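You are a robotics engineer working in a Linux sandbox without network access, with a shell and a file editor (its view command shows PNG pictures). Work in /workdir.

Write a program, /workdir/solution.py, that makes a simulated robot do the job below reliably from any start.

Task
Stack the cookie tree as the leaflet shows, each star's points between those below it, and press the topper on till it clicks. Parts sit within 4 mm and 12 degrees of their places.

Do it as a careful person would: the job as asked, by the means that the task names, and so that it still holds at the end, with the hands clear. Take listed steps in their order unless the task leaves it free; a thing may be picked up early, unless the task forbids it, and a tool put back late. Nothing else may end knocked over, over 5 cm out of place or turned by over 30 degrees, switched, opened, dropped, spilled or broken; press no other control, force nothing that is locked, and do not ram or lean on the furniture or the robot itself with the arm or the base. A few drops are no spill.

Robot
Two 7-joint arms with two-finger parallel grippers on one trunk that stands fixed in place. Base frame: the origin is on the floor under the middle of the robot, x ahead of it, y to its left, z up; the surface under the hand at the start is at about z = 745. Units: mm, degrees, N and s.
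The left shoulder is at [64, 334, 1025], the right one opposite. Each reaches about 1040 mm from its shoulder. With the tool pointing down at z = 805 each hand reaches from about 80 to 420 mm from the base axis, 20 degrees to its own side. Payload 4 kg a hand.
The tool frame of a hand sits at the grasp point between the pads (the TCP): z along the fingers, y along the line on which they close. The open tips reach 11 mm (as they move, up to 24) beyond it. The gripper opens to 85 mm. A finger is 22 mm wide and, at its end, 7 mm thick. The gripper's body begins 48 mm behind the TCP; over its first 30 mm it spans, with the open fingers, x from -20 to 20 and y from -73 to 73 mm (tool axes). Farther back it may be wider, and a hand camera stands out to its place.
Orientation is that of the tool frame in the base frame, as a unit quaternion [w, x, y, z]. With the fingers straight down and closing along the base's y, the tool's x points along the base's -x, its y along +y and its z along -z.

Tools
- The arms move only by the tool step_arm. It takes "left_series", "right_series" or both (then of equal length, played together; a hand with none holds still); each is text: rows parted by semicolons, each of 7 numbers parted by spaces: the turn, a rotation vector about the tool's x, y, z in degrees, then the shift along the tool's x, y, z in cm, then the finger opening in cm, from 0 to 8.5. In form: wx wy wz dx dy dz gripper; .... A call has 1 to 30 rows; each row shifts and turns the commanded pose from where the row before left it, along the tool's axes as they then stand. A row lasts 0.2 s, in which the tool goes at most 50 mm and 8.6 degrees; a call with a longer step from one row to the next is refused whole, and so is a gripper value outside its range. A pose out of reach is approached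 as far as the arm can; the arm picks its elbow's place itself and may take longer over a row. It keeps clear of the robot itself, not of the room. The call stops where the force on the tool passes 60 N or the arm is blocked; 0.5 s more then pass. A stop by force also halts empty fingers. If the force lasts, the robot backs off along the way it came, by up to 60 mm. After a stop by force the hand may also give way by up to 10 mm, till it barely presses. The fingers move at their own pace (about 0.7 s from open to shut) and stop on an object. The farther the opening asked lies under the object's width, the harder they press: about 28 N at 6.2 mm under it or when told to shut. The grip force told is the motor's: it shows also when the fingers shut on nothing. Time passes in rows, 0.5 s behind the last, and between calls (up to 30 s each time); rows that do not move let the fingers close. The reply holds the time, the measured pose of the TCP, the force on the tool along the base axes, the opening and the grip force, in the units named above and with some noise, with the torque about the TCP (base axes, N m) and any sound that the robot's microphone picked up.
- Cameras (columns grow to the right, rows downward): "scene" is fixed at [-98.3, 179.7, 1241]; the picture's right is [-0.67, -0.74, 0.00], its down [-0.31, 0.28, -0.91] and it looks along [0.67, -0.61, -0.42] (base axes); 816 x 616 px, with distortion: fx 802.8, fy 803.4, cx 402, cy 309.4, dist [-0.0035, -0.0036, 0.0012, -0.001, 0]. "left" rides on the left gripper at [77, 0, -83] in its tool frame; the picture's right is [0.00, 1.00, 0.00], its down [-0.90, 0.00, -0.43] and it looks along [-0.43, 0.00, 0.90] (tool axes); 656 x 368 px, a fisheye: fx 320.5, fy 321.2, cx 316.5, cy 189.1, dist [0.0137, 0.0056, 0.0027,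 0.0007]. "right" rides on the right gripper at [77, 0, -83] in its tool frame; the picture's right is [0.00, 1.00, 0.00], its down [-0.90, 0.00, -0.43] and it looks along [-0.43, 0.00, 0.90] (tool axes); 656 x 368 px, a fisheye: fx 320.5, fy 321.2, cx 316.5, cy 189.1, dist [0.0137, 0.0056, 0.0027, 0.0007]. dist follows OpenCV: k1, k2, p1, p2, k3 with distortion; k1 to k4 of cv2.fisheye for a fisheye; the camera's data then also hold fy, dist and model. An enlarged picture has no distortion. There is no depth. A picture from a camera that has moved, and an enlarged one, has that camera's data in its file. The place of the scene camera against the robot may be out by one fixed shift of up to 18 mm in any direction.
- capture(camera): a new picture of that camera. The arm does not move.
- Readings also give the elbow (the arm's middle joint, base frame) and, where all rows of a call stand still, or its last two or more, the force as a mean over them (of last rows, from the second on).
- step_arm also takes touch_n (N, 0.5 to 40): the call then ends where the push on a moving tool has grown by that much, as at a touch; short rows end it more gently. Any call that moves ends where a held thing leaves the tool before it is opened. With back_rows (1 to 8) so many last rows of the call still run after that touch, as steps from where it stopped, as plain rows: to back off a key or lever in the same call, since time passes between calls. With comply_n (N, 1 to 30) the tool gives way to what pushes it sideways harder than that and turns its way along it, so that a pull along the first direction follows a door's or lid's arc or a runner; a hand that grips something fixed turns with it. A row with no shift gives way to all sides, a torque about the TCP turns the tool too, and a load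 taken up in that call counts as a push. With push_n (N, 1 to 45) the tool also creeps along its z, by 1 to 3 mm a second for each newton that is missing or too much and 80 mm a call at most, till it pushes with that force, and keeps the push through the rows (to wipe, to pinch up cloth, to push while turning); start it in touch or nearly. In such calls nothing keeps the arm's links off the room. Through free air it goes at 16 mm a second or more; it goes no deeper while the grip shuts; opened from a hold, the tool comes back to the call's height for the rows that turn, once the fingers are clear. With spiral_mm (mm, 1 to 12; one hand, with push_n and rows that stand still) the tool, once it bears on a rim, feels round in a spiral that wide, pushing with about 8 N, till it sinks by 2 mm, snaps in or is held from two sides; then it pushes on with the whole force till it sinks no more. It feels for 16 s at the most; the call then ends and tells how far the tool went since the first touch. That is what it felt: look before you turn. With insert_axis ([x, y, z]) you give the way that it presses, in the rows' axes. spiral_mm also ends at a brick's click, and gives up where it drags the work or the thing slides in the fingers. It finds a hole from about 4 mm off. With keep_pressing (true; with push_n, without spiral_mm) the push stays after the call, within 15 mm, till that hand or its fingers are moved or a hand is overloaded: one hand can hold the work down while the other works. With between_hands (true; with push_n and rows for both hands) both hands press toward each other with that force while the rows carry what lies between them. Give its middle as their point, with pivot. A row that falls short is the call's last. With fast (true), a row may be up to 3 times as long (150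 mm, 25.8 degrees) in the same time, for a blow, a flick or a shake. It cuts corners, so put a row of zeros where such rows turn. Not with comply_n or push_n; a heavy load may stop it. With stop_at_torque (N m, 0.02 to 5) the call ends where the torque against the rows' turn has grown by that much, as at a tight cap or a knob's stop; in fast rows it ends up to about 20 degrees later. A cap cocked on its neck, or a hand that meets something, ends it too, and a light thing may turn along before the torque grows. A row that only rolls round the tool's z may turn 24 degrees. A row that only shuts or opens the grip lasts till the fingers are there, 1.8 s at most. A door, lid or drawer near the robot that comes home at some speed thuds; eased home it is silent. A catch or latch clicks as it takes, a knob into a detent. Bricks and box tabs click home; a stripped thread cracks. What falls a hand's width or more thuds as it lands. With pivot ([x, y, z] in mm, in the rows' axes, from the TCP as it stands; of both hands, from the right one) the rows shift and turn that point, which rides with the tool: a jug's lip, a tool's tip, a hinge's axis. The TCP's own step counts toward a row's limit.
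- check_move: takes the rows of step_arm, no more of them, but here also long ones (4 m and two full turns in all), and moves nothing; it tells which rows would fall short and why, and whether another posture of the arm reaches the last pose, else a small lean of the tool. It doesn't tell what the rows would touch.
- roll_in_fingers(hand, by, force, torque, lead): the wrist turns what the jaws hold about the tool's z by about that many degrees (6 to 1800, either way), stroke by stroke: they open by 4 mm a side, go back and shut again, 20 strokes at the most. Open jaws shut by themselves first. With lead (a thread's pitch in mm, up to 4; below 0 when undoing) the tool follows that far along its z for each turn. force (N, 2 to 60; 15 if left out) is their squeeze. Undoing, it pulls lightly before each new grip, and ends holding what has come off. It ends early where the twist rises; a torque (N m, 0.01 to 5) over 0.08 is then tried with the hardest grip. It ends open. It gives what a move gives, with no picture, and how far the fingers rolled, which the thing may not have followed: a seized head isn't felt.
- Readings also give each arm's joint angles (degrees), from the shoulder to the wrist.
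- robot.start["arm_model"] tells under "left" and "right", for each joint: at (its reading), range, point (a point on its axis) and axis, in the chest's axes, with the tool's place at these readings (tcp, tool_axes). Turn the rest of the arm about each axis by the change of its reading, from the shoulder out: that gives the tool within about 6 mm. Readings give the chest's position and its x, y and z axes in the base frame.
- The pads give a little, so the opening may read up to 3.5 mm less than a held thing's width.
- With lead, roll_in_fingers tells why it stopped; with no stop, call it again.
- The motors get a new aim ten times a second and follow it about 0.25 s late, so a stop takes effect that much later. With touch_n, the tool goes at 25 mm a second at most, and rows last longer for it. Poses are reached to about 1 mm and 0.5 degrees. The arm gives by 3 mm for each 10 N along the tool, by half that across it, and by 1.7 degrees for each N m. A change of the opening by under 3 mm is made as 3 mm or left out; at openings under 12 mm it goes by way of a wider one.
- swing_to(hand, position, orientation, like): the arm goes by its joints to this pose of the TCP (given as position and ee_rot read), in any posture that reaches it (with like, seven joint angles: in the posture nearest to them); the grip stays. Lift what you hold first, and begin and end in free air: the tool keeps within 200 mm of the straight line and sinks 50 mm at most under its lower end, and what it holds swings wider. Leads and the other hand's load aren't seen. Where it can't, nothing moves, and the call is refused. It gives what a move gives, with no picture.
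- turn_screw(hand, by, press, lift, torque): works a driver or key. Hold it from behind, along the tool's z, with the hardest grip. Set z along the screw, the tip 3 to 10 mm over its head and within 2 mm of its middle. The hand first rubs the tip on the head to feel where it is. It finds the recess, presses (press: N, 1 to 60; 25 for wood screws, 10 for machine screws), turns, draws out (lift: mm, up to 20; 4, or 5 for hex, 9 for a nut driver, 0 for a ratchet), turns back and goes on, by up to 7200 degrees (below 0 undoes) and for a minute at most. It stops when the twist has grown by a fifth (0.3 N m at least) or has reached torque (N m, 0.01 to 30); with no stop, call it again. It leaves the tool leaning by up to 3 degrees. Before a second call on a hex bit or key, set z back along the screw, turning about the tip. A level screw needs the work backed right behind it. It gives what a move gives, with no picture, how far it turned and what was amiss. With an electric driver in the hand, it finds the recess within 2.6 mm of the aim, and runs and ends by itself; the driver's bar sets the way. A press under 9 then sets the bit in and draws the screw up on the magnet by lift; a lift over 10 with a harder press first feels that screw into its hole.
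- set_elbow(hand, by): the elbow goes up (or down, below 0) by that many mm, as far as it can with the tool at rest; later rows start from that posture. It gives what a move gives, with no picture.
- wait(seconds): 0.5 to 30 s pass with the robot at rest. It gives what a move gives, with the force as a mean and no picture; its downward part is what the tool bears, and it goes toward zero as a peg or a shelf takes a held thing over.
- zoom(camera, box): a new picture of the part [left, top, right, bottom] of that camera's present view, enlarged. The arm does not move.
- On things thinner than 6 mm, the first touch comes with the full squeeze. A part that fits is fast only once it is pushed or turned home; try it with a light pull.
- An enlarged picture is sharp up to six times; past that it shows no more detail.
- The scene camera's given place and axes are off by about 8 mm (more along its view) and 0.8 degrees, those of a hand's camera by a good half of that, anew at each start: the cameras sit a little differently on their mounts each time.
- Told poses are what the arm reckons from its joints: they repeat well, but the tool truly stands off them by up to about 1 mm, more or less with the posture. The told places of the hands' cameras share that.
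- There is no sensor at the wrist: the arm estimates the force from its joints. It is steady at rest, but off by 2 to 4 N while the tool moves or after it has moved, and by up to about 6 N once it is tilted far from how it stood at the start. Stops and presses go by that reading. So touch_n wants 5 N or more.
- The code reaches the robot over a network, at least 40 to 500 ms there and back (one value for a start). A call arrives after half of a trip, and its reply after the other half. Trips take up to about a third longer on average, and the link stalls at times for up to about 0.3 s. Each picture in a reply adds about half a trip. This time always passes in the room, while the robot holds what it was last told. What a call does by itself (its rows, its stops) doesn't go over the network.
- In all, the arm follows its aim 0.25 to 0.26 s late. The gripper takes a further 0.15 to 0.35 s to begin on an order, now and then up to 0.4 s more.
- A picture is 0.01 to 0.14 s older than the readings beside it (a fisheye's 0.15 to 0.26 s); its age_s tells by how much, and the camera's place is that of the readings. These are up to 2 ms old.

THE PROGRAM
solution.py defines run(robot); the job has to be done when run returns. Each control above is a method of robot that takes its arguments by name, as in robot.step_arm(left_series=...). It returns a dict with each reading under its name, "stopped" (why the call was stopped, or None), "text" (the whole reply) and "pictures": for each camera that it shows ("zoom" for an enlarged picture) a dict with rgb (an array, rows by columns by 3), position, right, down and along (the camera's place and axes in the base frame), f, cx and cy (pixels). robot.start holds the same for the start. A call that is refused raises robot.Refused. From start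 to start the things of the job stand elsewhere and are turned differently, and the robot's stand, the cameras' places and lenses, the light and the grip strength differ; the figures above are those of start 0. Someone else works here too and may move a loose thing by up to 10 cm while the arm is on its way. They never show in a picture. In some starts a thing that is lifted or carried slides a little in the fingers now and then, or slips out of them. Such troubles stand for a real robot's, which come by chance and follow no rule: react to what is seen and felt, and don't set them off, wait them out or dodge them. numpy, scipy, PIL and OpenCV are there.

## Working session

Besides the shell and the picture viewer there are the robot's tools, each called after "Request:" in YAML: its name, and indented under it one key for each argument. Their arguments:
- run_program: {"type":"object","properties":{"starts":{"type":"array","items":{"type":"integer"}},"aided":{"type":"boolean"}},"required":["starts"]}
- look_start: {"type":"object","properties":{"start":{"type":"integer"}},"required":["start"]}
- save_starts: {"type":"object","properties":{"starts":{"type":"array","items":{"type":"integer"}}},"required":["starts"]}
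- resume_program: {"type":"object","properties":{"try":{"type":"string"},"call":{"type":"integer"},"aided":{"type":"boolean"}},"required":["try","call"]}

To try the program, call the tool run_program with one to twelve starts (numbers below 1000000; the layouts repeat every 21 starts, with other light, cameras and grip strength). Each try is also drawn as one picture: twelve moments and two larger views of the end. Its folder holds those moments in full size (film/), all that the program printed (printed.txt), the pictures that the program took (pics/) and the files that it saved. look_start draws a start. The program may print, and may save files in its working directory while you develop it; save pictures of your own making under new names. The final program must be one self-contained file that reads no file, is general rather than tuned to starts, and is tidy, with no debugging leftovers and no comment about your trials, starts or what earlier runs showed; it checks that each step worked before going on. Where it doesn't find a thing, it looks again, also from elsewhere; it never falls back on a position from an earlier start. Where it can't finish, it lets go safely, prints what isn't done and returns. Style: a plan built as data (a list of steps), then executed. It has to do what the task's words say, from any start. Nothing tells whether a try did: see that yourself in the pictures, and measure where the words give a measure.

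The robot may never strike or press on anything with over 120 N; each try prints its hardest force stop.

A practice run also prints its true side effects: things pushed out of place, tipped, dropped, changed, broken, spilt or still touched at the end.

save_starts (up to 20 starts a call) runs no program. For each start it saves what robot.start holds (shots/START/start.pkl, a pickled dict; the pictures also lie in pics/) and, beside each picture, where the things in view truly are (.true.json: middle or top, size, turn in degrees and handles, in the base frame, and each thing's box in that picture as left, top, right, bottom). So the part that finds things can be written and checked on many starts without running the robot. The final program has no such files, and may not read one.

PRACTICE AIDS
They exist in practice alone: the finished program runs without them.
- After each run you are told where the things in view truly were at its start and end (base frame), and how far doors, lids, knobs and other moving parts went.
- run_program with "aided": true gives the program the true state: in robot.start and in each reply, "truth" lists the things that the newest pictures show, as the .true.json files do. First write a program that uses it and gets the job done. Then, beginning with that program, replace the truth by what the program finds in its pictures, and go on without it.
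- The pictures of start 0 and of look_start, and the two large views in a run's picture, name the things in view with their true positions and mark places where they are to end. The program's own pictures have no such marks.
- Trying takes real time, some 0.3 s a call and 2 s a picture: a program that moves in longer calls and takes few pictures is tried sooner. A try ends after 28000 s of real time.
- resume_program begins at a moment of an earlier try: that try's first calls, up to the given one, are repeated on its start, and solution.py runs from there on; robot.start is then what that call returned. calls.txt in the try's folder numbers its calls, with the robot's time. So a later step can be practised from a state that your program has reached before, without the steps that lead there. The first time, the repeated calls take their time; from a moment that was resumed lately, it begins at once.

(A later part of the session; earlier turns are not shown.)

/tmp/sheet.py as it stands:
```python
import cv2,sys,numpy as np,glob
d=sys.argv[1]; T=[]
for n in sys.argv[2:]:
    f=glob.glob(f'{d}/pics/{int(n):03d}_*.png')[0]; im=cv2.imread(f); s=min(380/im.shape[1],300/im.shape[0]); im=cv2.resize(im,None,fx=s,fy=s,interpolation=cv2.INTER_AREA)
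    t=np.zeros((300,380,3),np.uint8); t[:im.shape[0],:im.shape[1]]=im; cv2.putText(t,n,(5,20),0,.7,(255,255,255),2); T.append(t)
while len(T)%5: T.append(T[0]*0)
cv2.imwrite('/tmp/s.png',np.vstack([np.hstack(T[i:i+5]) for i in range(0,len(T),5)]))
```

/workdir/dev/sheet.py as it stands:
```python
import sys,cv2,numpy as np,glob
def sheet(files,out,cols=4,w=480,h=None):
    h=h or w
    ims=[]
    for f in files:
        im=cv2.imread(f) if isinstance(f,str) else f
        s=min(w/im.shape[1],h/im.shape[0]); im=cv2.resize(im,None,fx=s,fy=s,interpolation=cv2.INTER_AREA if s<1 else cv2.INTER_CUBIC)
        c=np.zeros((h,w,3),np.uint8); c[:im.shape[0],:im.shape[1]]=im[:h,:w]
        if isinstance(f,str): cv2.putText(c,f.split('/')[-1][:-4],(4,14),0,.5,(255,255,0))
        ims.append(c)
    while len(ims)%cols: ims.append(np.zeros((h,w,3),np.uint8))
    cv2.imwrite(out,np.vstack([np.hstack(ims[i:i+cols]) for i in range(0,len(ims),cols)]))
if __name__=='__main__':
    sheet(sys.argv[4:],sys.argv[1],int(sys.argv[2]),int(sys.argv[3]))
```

View /tmp/ends.png

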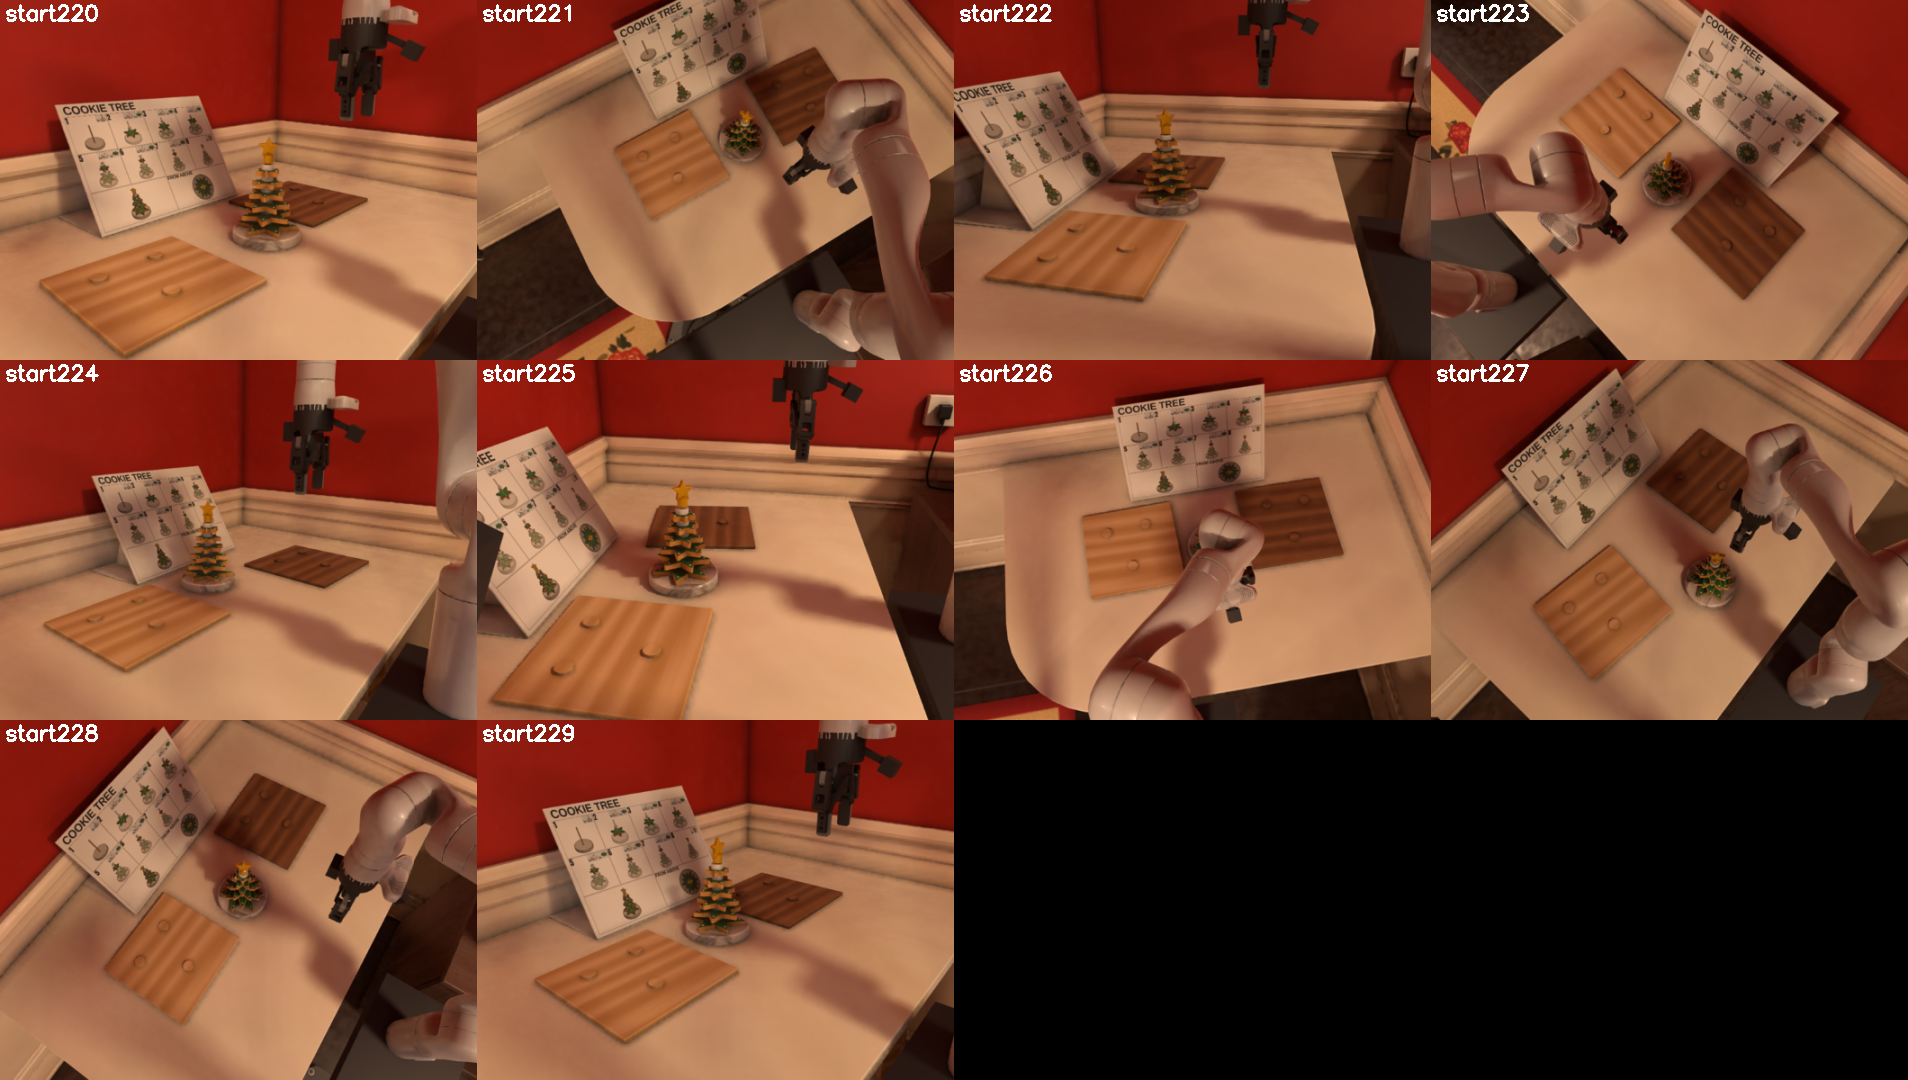

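View /workdir/runs/038_start221/film.png

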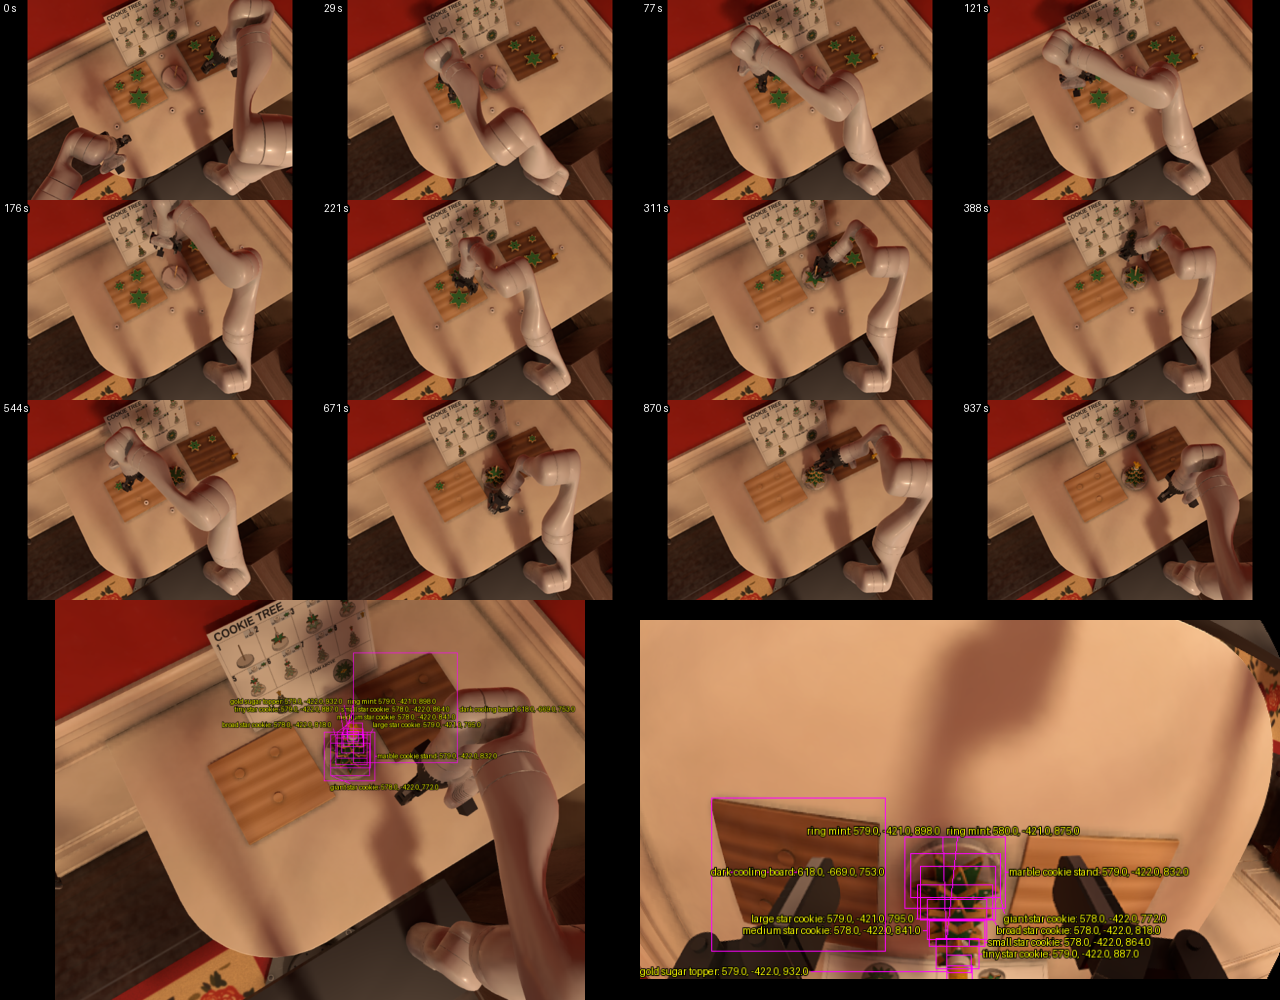

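View /workdir/runs/038_start228/film.png

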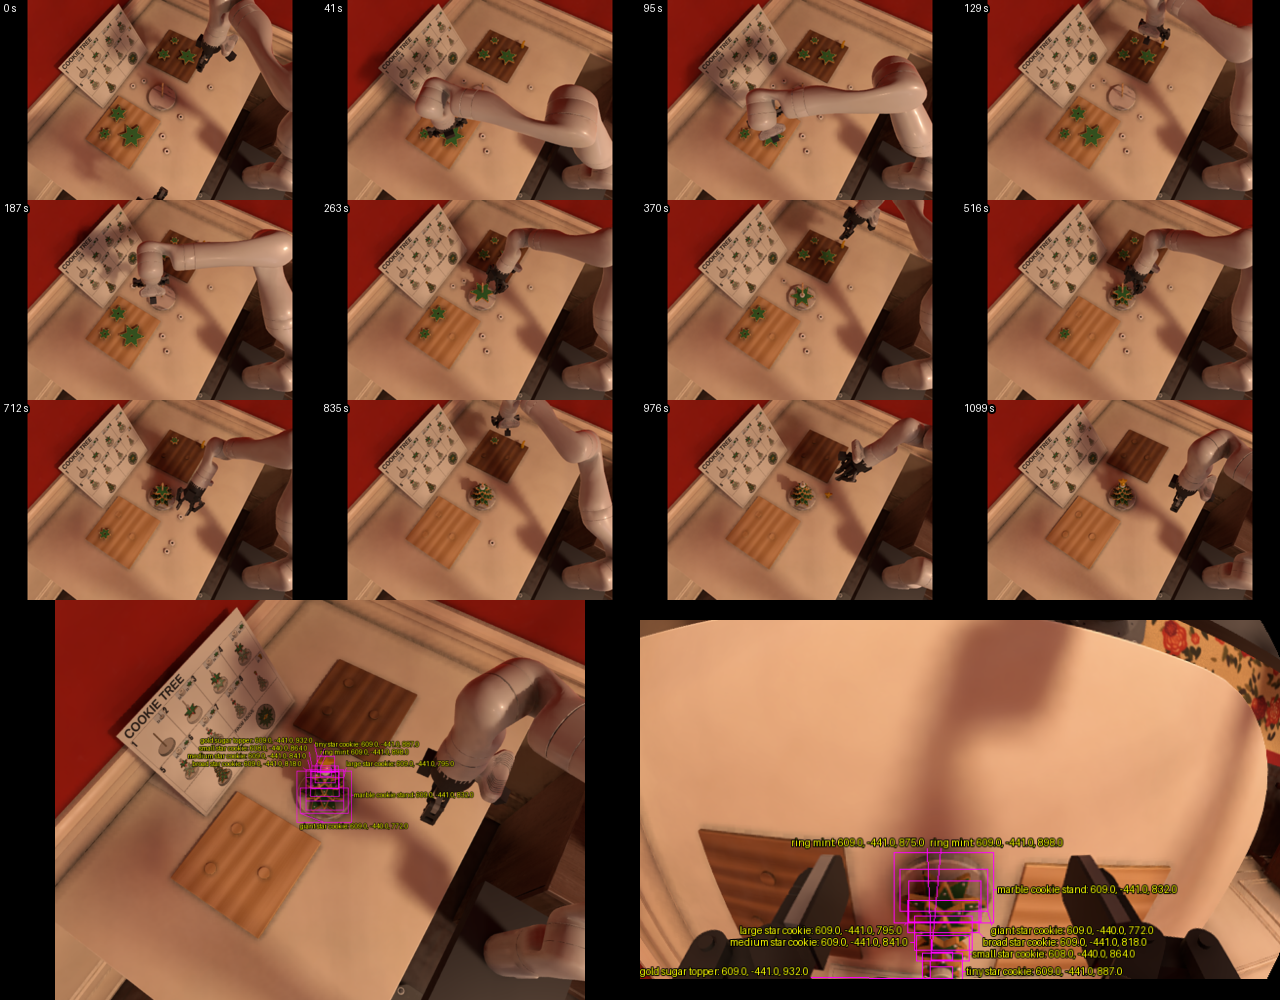

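```bash
cd /workdir && grep -h -i -B3 -A6 "snap\|click" runs/031_start150/log.txt | cut -c1-230 | head -24; grep -l -i "snap\|click" runs/03[01]*/log.txt | wc -l; ls runs/03[01]*/log.txt | wc -l; python3 - <<'E'
import glob
fs=sorted(glob.glob('runs/038_start220/pics/*.png'),key=lambda f:int(f.split('/')[-1].split('_')[0]))
print(' '.join(f.split('/')[-1][:-4].replace('_zoom','').replace('_right','R') for f in fs if int(f.split('/')[-1].split('_')[0])>600))
E
```

```text
[1180.9 c662]   home_in [ 0.5 -0.7  0.7]
[1183.8 c663]    . step_arm 11 {'touch_n': 6} [549.0, -433.7, 954.8] F [2.0, 0.3, -0.1] op 9.9 21.0 q [2, 30, 22, 84, -12, 67, -126]  STOP stopped in row 11 (right hand): the force on the tool changed by as much as was asked; the 
[1183.8 c664] hold 248 [0.89] local [-0.1  0.   0.3] tip [  0.7   0.3 -12.8] y30.5 l0.5 | ring mint [549.0, -433.0, 898.0] y-38.0 t0
[1185.8 c665]    . step_arm 6 {'push_n': 24} [549.8, -433.4, 950.6] F [-1.1, 2.0, 19.4] op 9.9 21.2 q [2, 31, 22, 85, -13, 66, -126] snap 
[1187.7 c666]    . step_arm 6 {'push_n': 5} [549.8, -433.4, 950.6] F [2.4, 1.0, 4.8] op 9.9 21.0 q [2, 31, 22, 85, -13, 66, -126]  
[1189.5 c667]    . step_arm 1  [549.8, -433.4, 950.6] F [1.5, 0.7, -1.5] op 25.6 0.1 q [2, 30, 22, 85, -13, 66, -126]  
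[1191.1 c668]    . step_arm 5  [548.3, -434.0, 983.6] F [0.0, 0.9, -0.4] op 25.6 0.0 q [2, 29, 23, 82, -12, 71, -127]  
[1191.1 c669] SEATED topper 249 0.90 [1.  0.5 0.5] dyaw 0.2 | ring mint [549.0, -433.0, 898.0] y-38.0 t0
[1191.1 c669] ===== clear the hands (real 2622)
[1192.2 c670]    . step_arm 1  [548.2, -433.9, 983.3] F [-0.1, 0.9, -0.2] op 25.6 0.1 q [2, 29, 23, 82, -12, 71, -127]  
18
20
601 604 607 609 611 614 619 622 625 627 630 632 633 636 639 641 643 646 650 653 657 659 662 664 665 668 671 673 676 681 684 687 690 695 697 698 701 704 706 709 711 712 715 718 720 723 725 726 729 733 735 738 740 741 744 747 749 761 763 765R 767R 770R 772R 774R 776R 778R 780R 783 785 789 792 796 798 801R 803R 805R 807R 809R 811R 813R 815R 817 819 823 826 829 831 834 836 837 840 844 846 849 853 856 859 861 864 866 867 870 873 875 878 882 885 888 890 894 896 897 900 903 905 908 910 911 914 917 919 922 924 926 930 933 936 938 941 943 944 947 950 956
```

```bash
cd /workdir && python3 /tmp/sheet.py runs/038_start220 684 687 690 698 701 704 706 712 715 718 720 726 729 733 735 741 744 747 749 761; grep -L -i "snap\|click" runs/03[01]*/log.txt | while read f; do echo $f; tail -2 $f | cut -c1-200; done; grep -h "gold sug" runs/031_start150/log.txt | tail -3 | cut -c1-200
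```

```text
runs/030_start158/log.txt
[2743.6 c1112]    . step_arm 1  [372.1, -96.9, 1019.3] F [0.7, -0.9, 0.6] op 85.1 0.0 q [77, 16, 53, 98, -14, 72, -151]  
[2746.8 c1113]    . step_arm 12  [369.9, -450.5, 1019.6] F [0.2, -0.5, 0.4] op 85.1 0.1 q [44, 11, 77, 108, -12, 70, -138]  
runs/031_start161/log.txt
[ 948.1 c599]    . step_arm 16  [481.2, -465.1, 990.3] F [1.9, 0.5, 1.0] op 84.7 0.1 q [24, 71, 122, 95, 112, -117, -176]  
[ 948.1 c599] TROUBLE the arm fell short pic 190 last fit (0.4, '[ 674.5 -460.1  930.6] y75.6 l82.7')
[1165.7 c651] hold 243 [0.87] local [ 0. -0. -0.] tip [ 100.1  229.7 -145.7] y-187.2 l0.1 | gold suga [650.0, -203.0, 801.0] y173.0 t0
[1175.9 c658] hold 246 [0.89] local [-0.   0.   0.2] tip [ 17.3 -29.3  60.1] y30.6 l0.2 | gold suga [565.0, -464.0, 1007.0] y31.0 t0
[1179.5 c661] hold 247 [0.85] local [-0.1  0.   0.2] tip [-0.4  0.1  9.7] y30.6 l0.2 | gold suga [547.0, -434.0, 956.0] y31.0 t0
```

View /tmp/s.png

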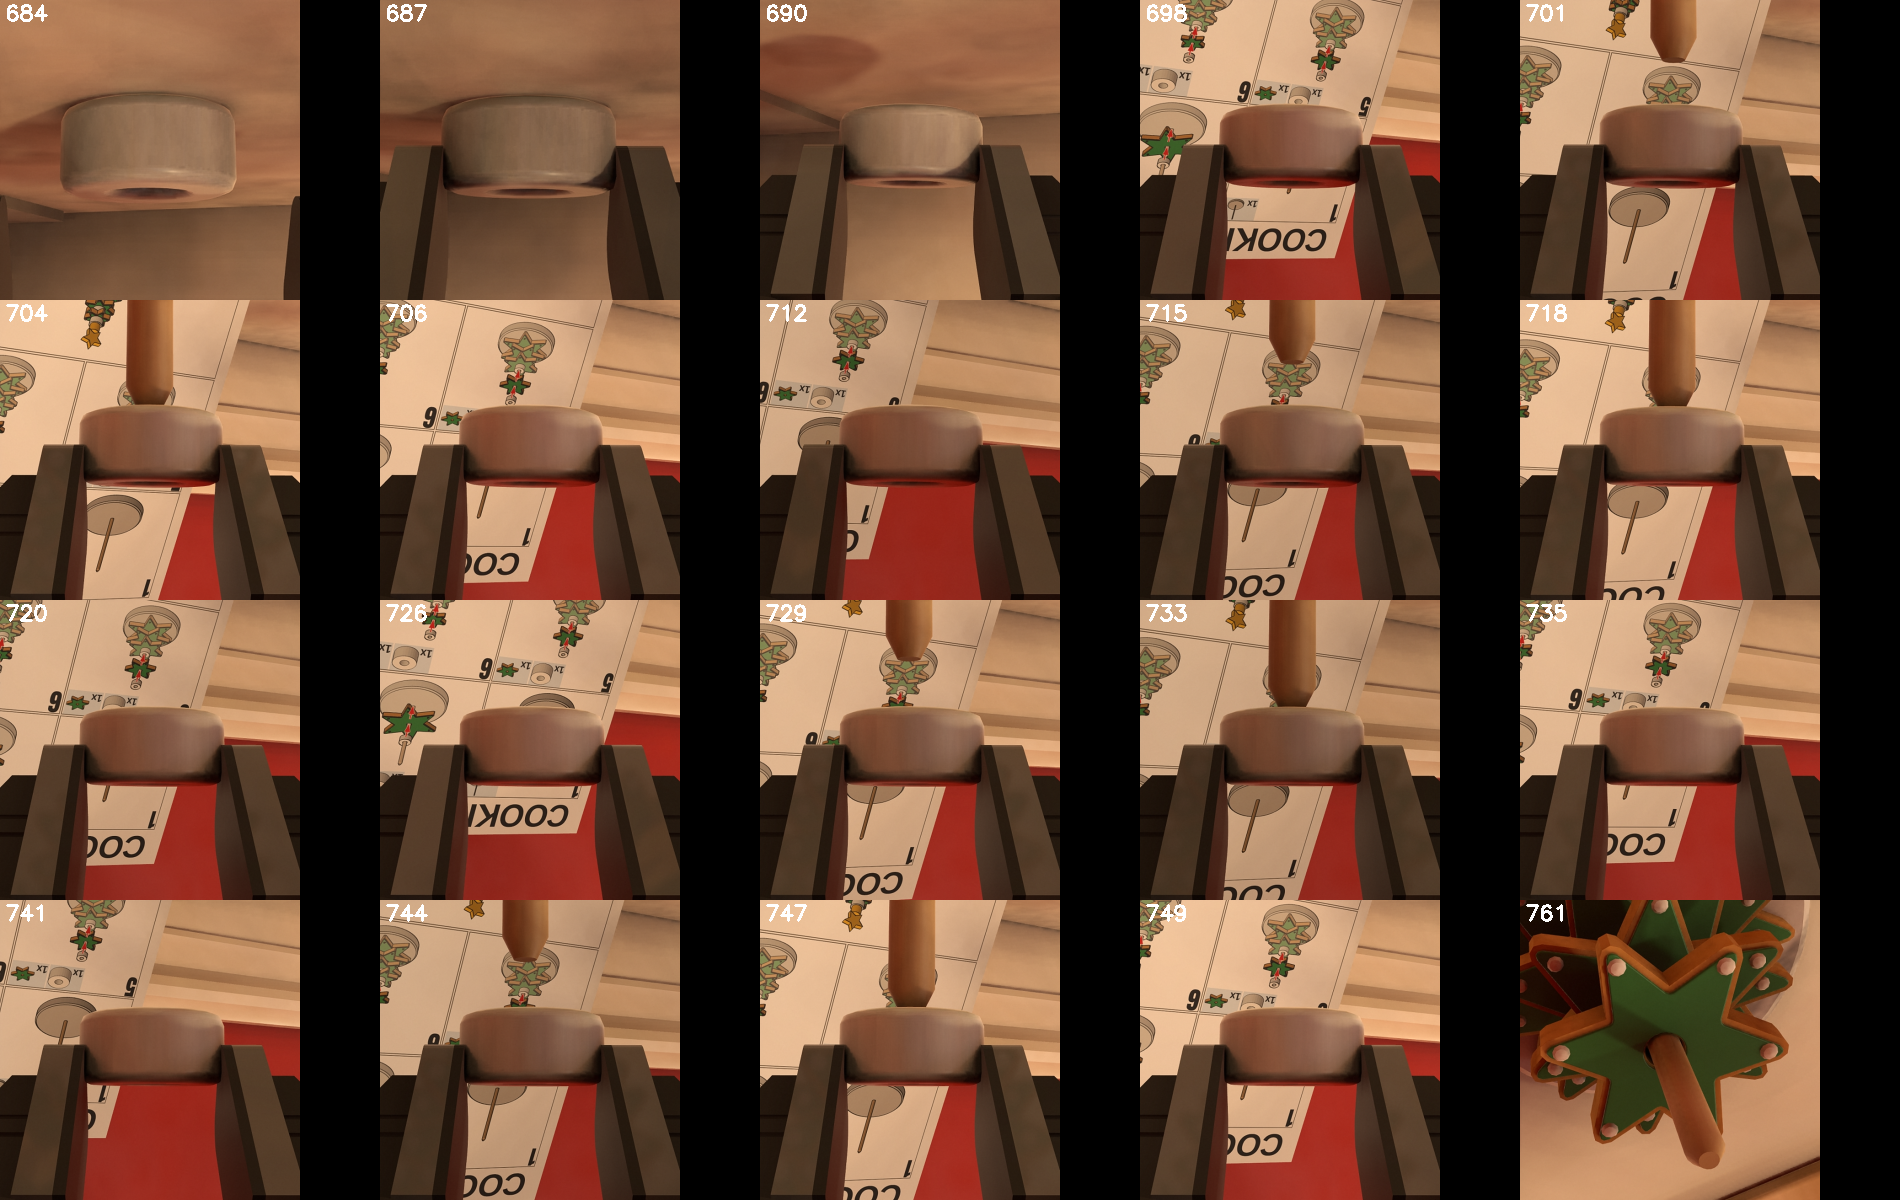

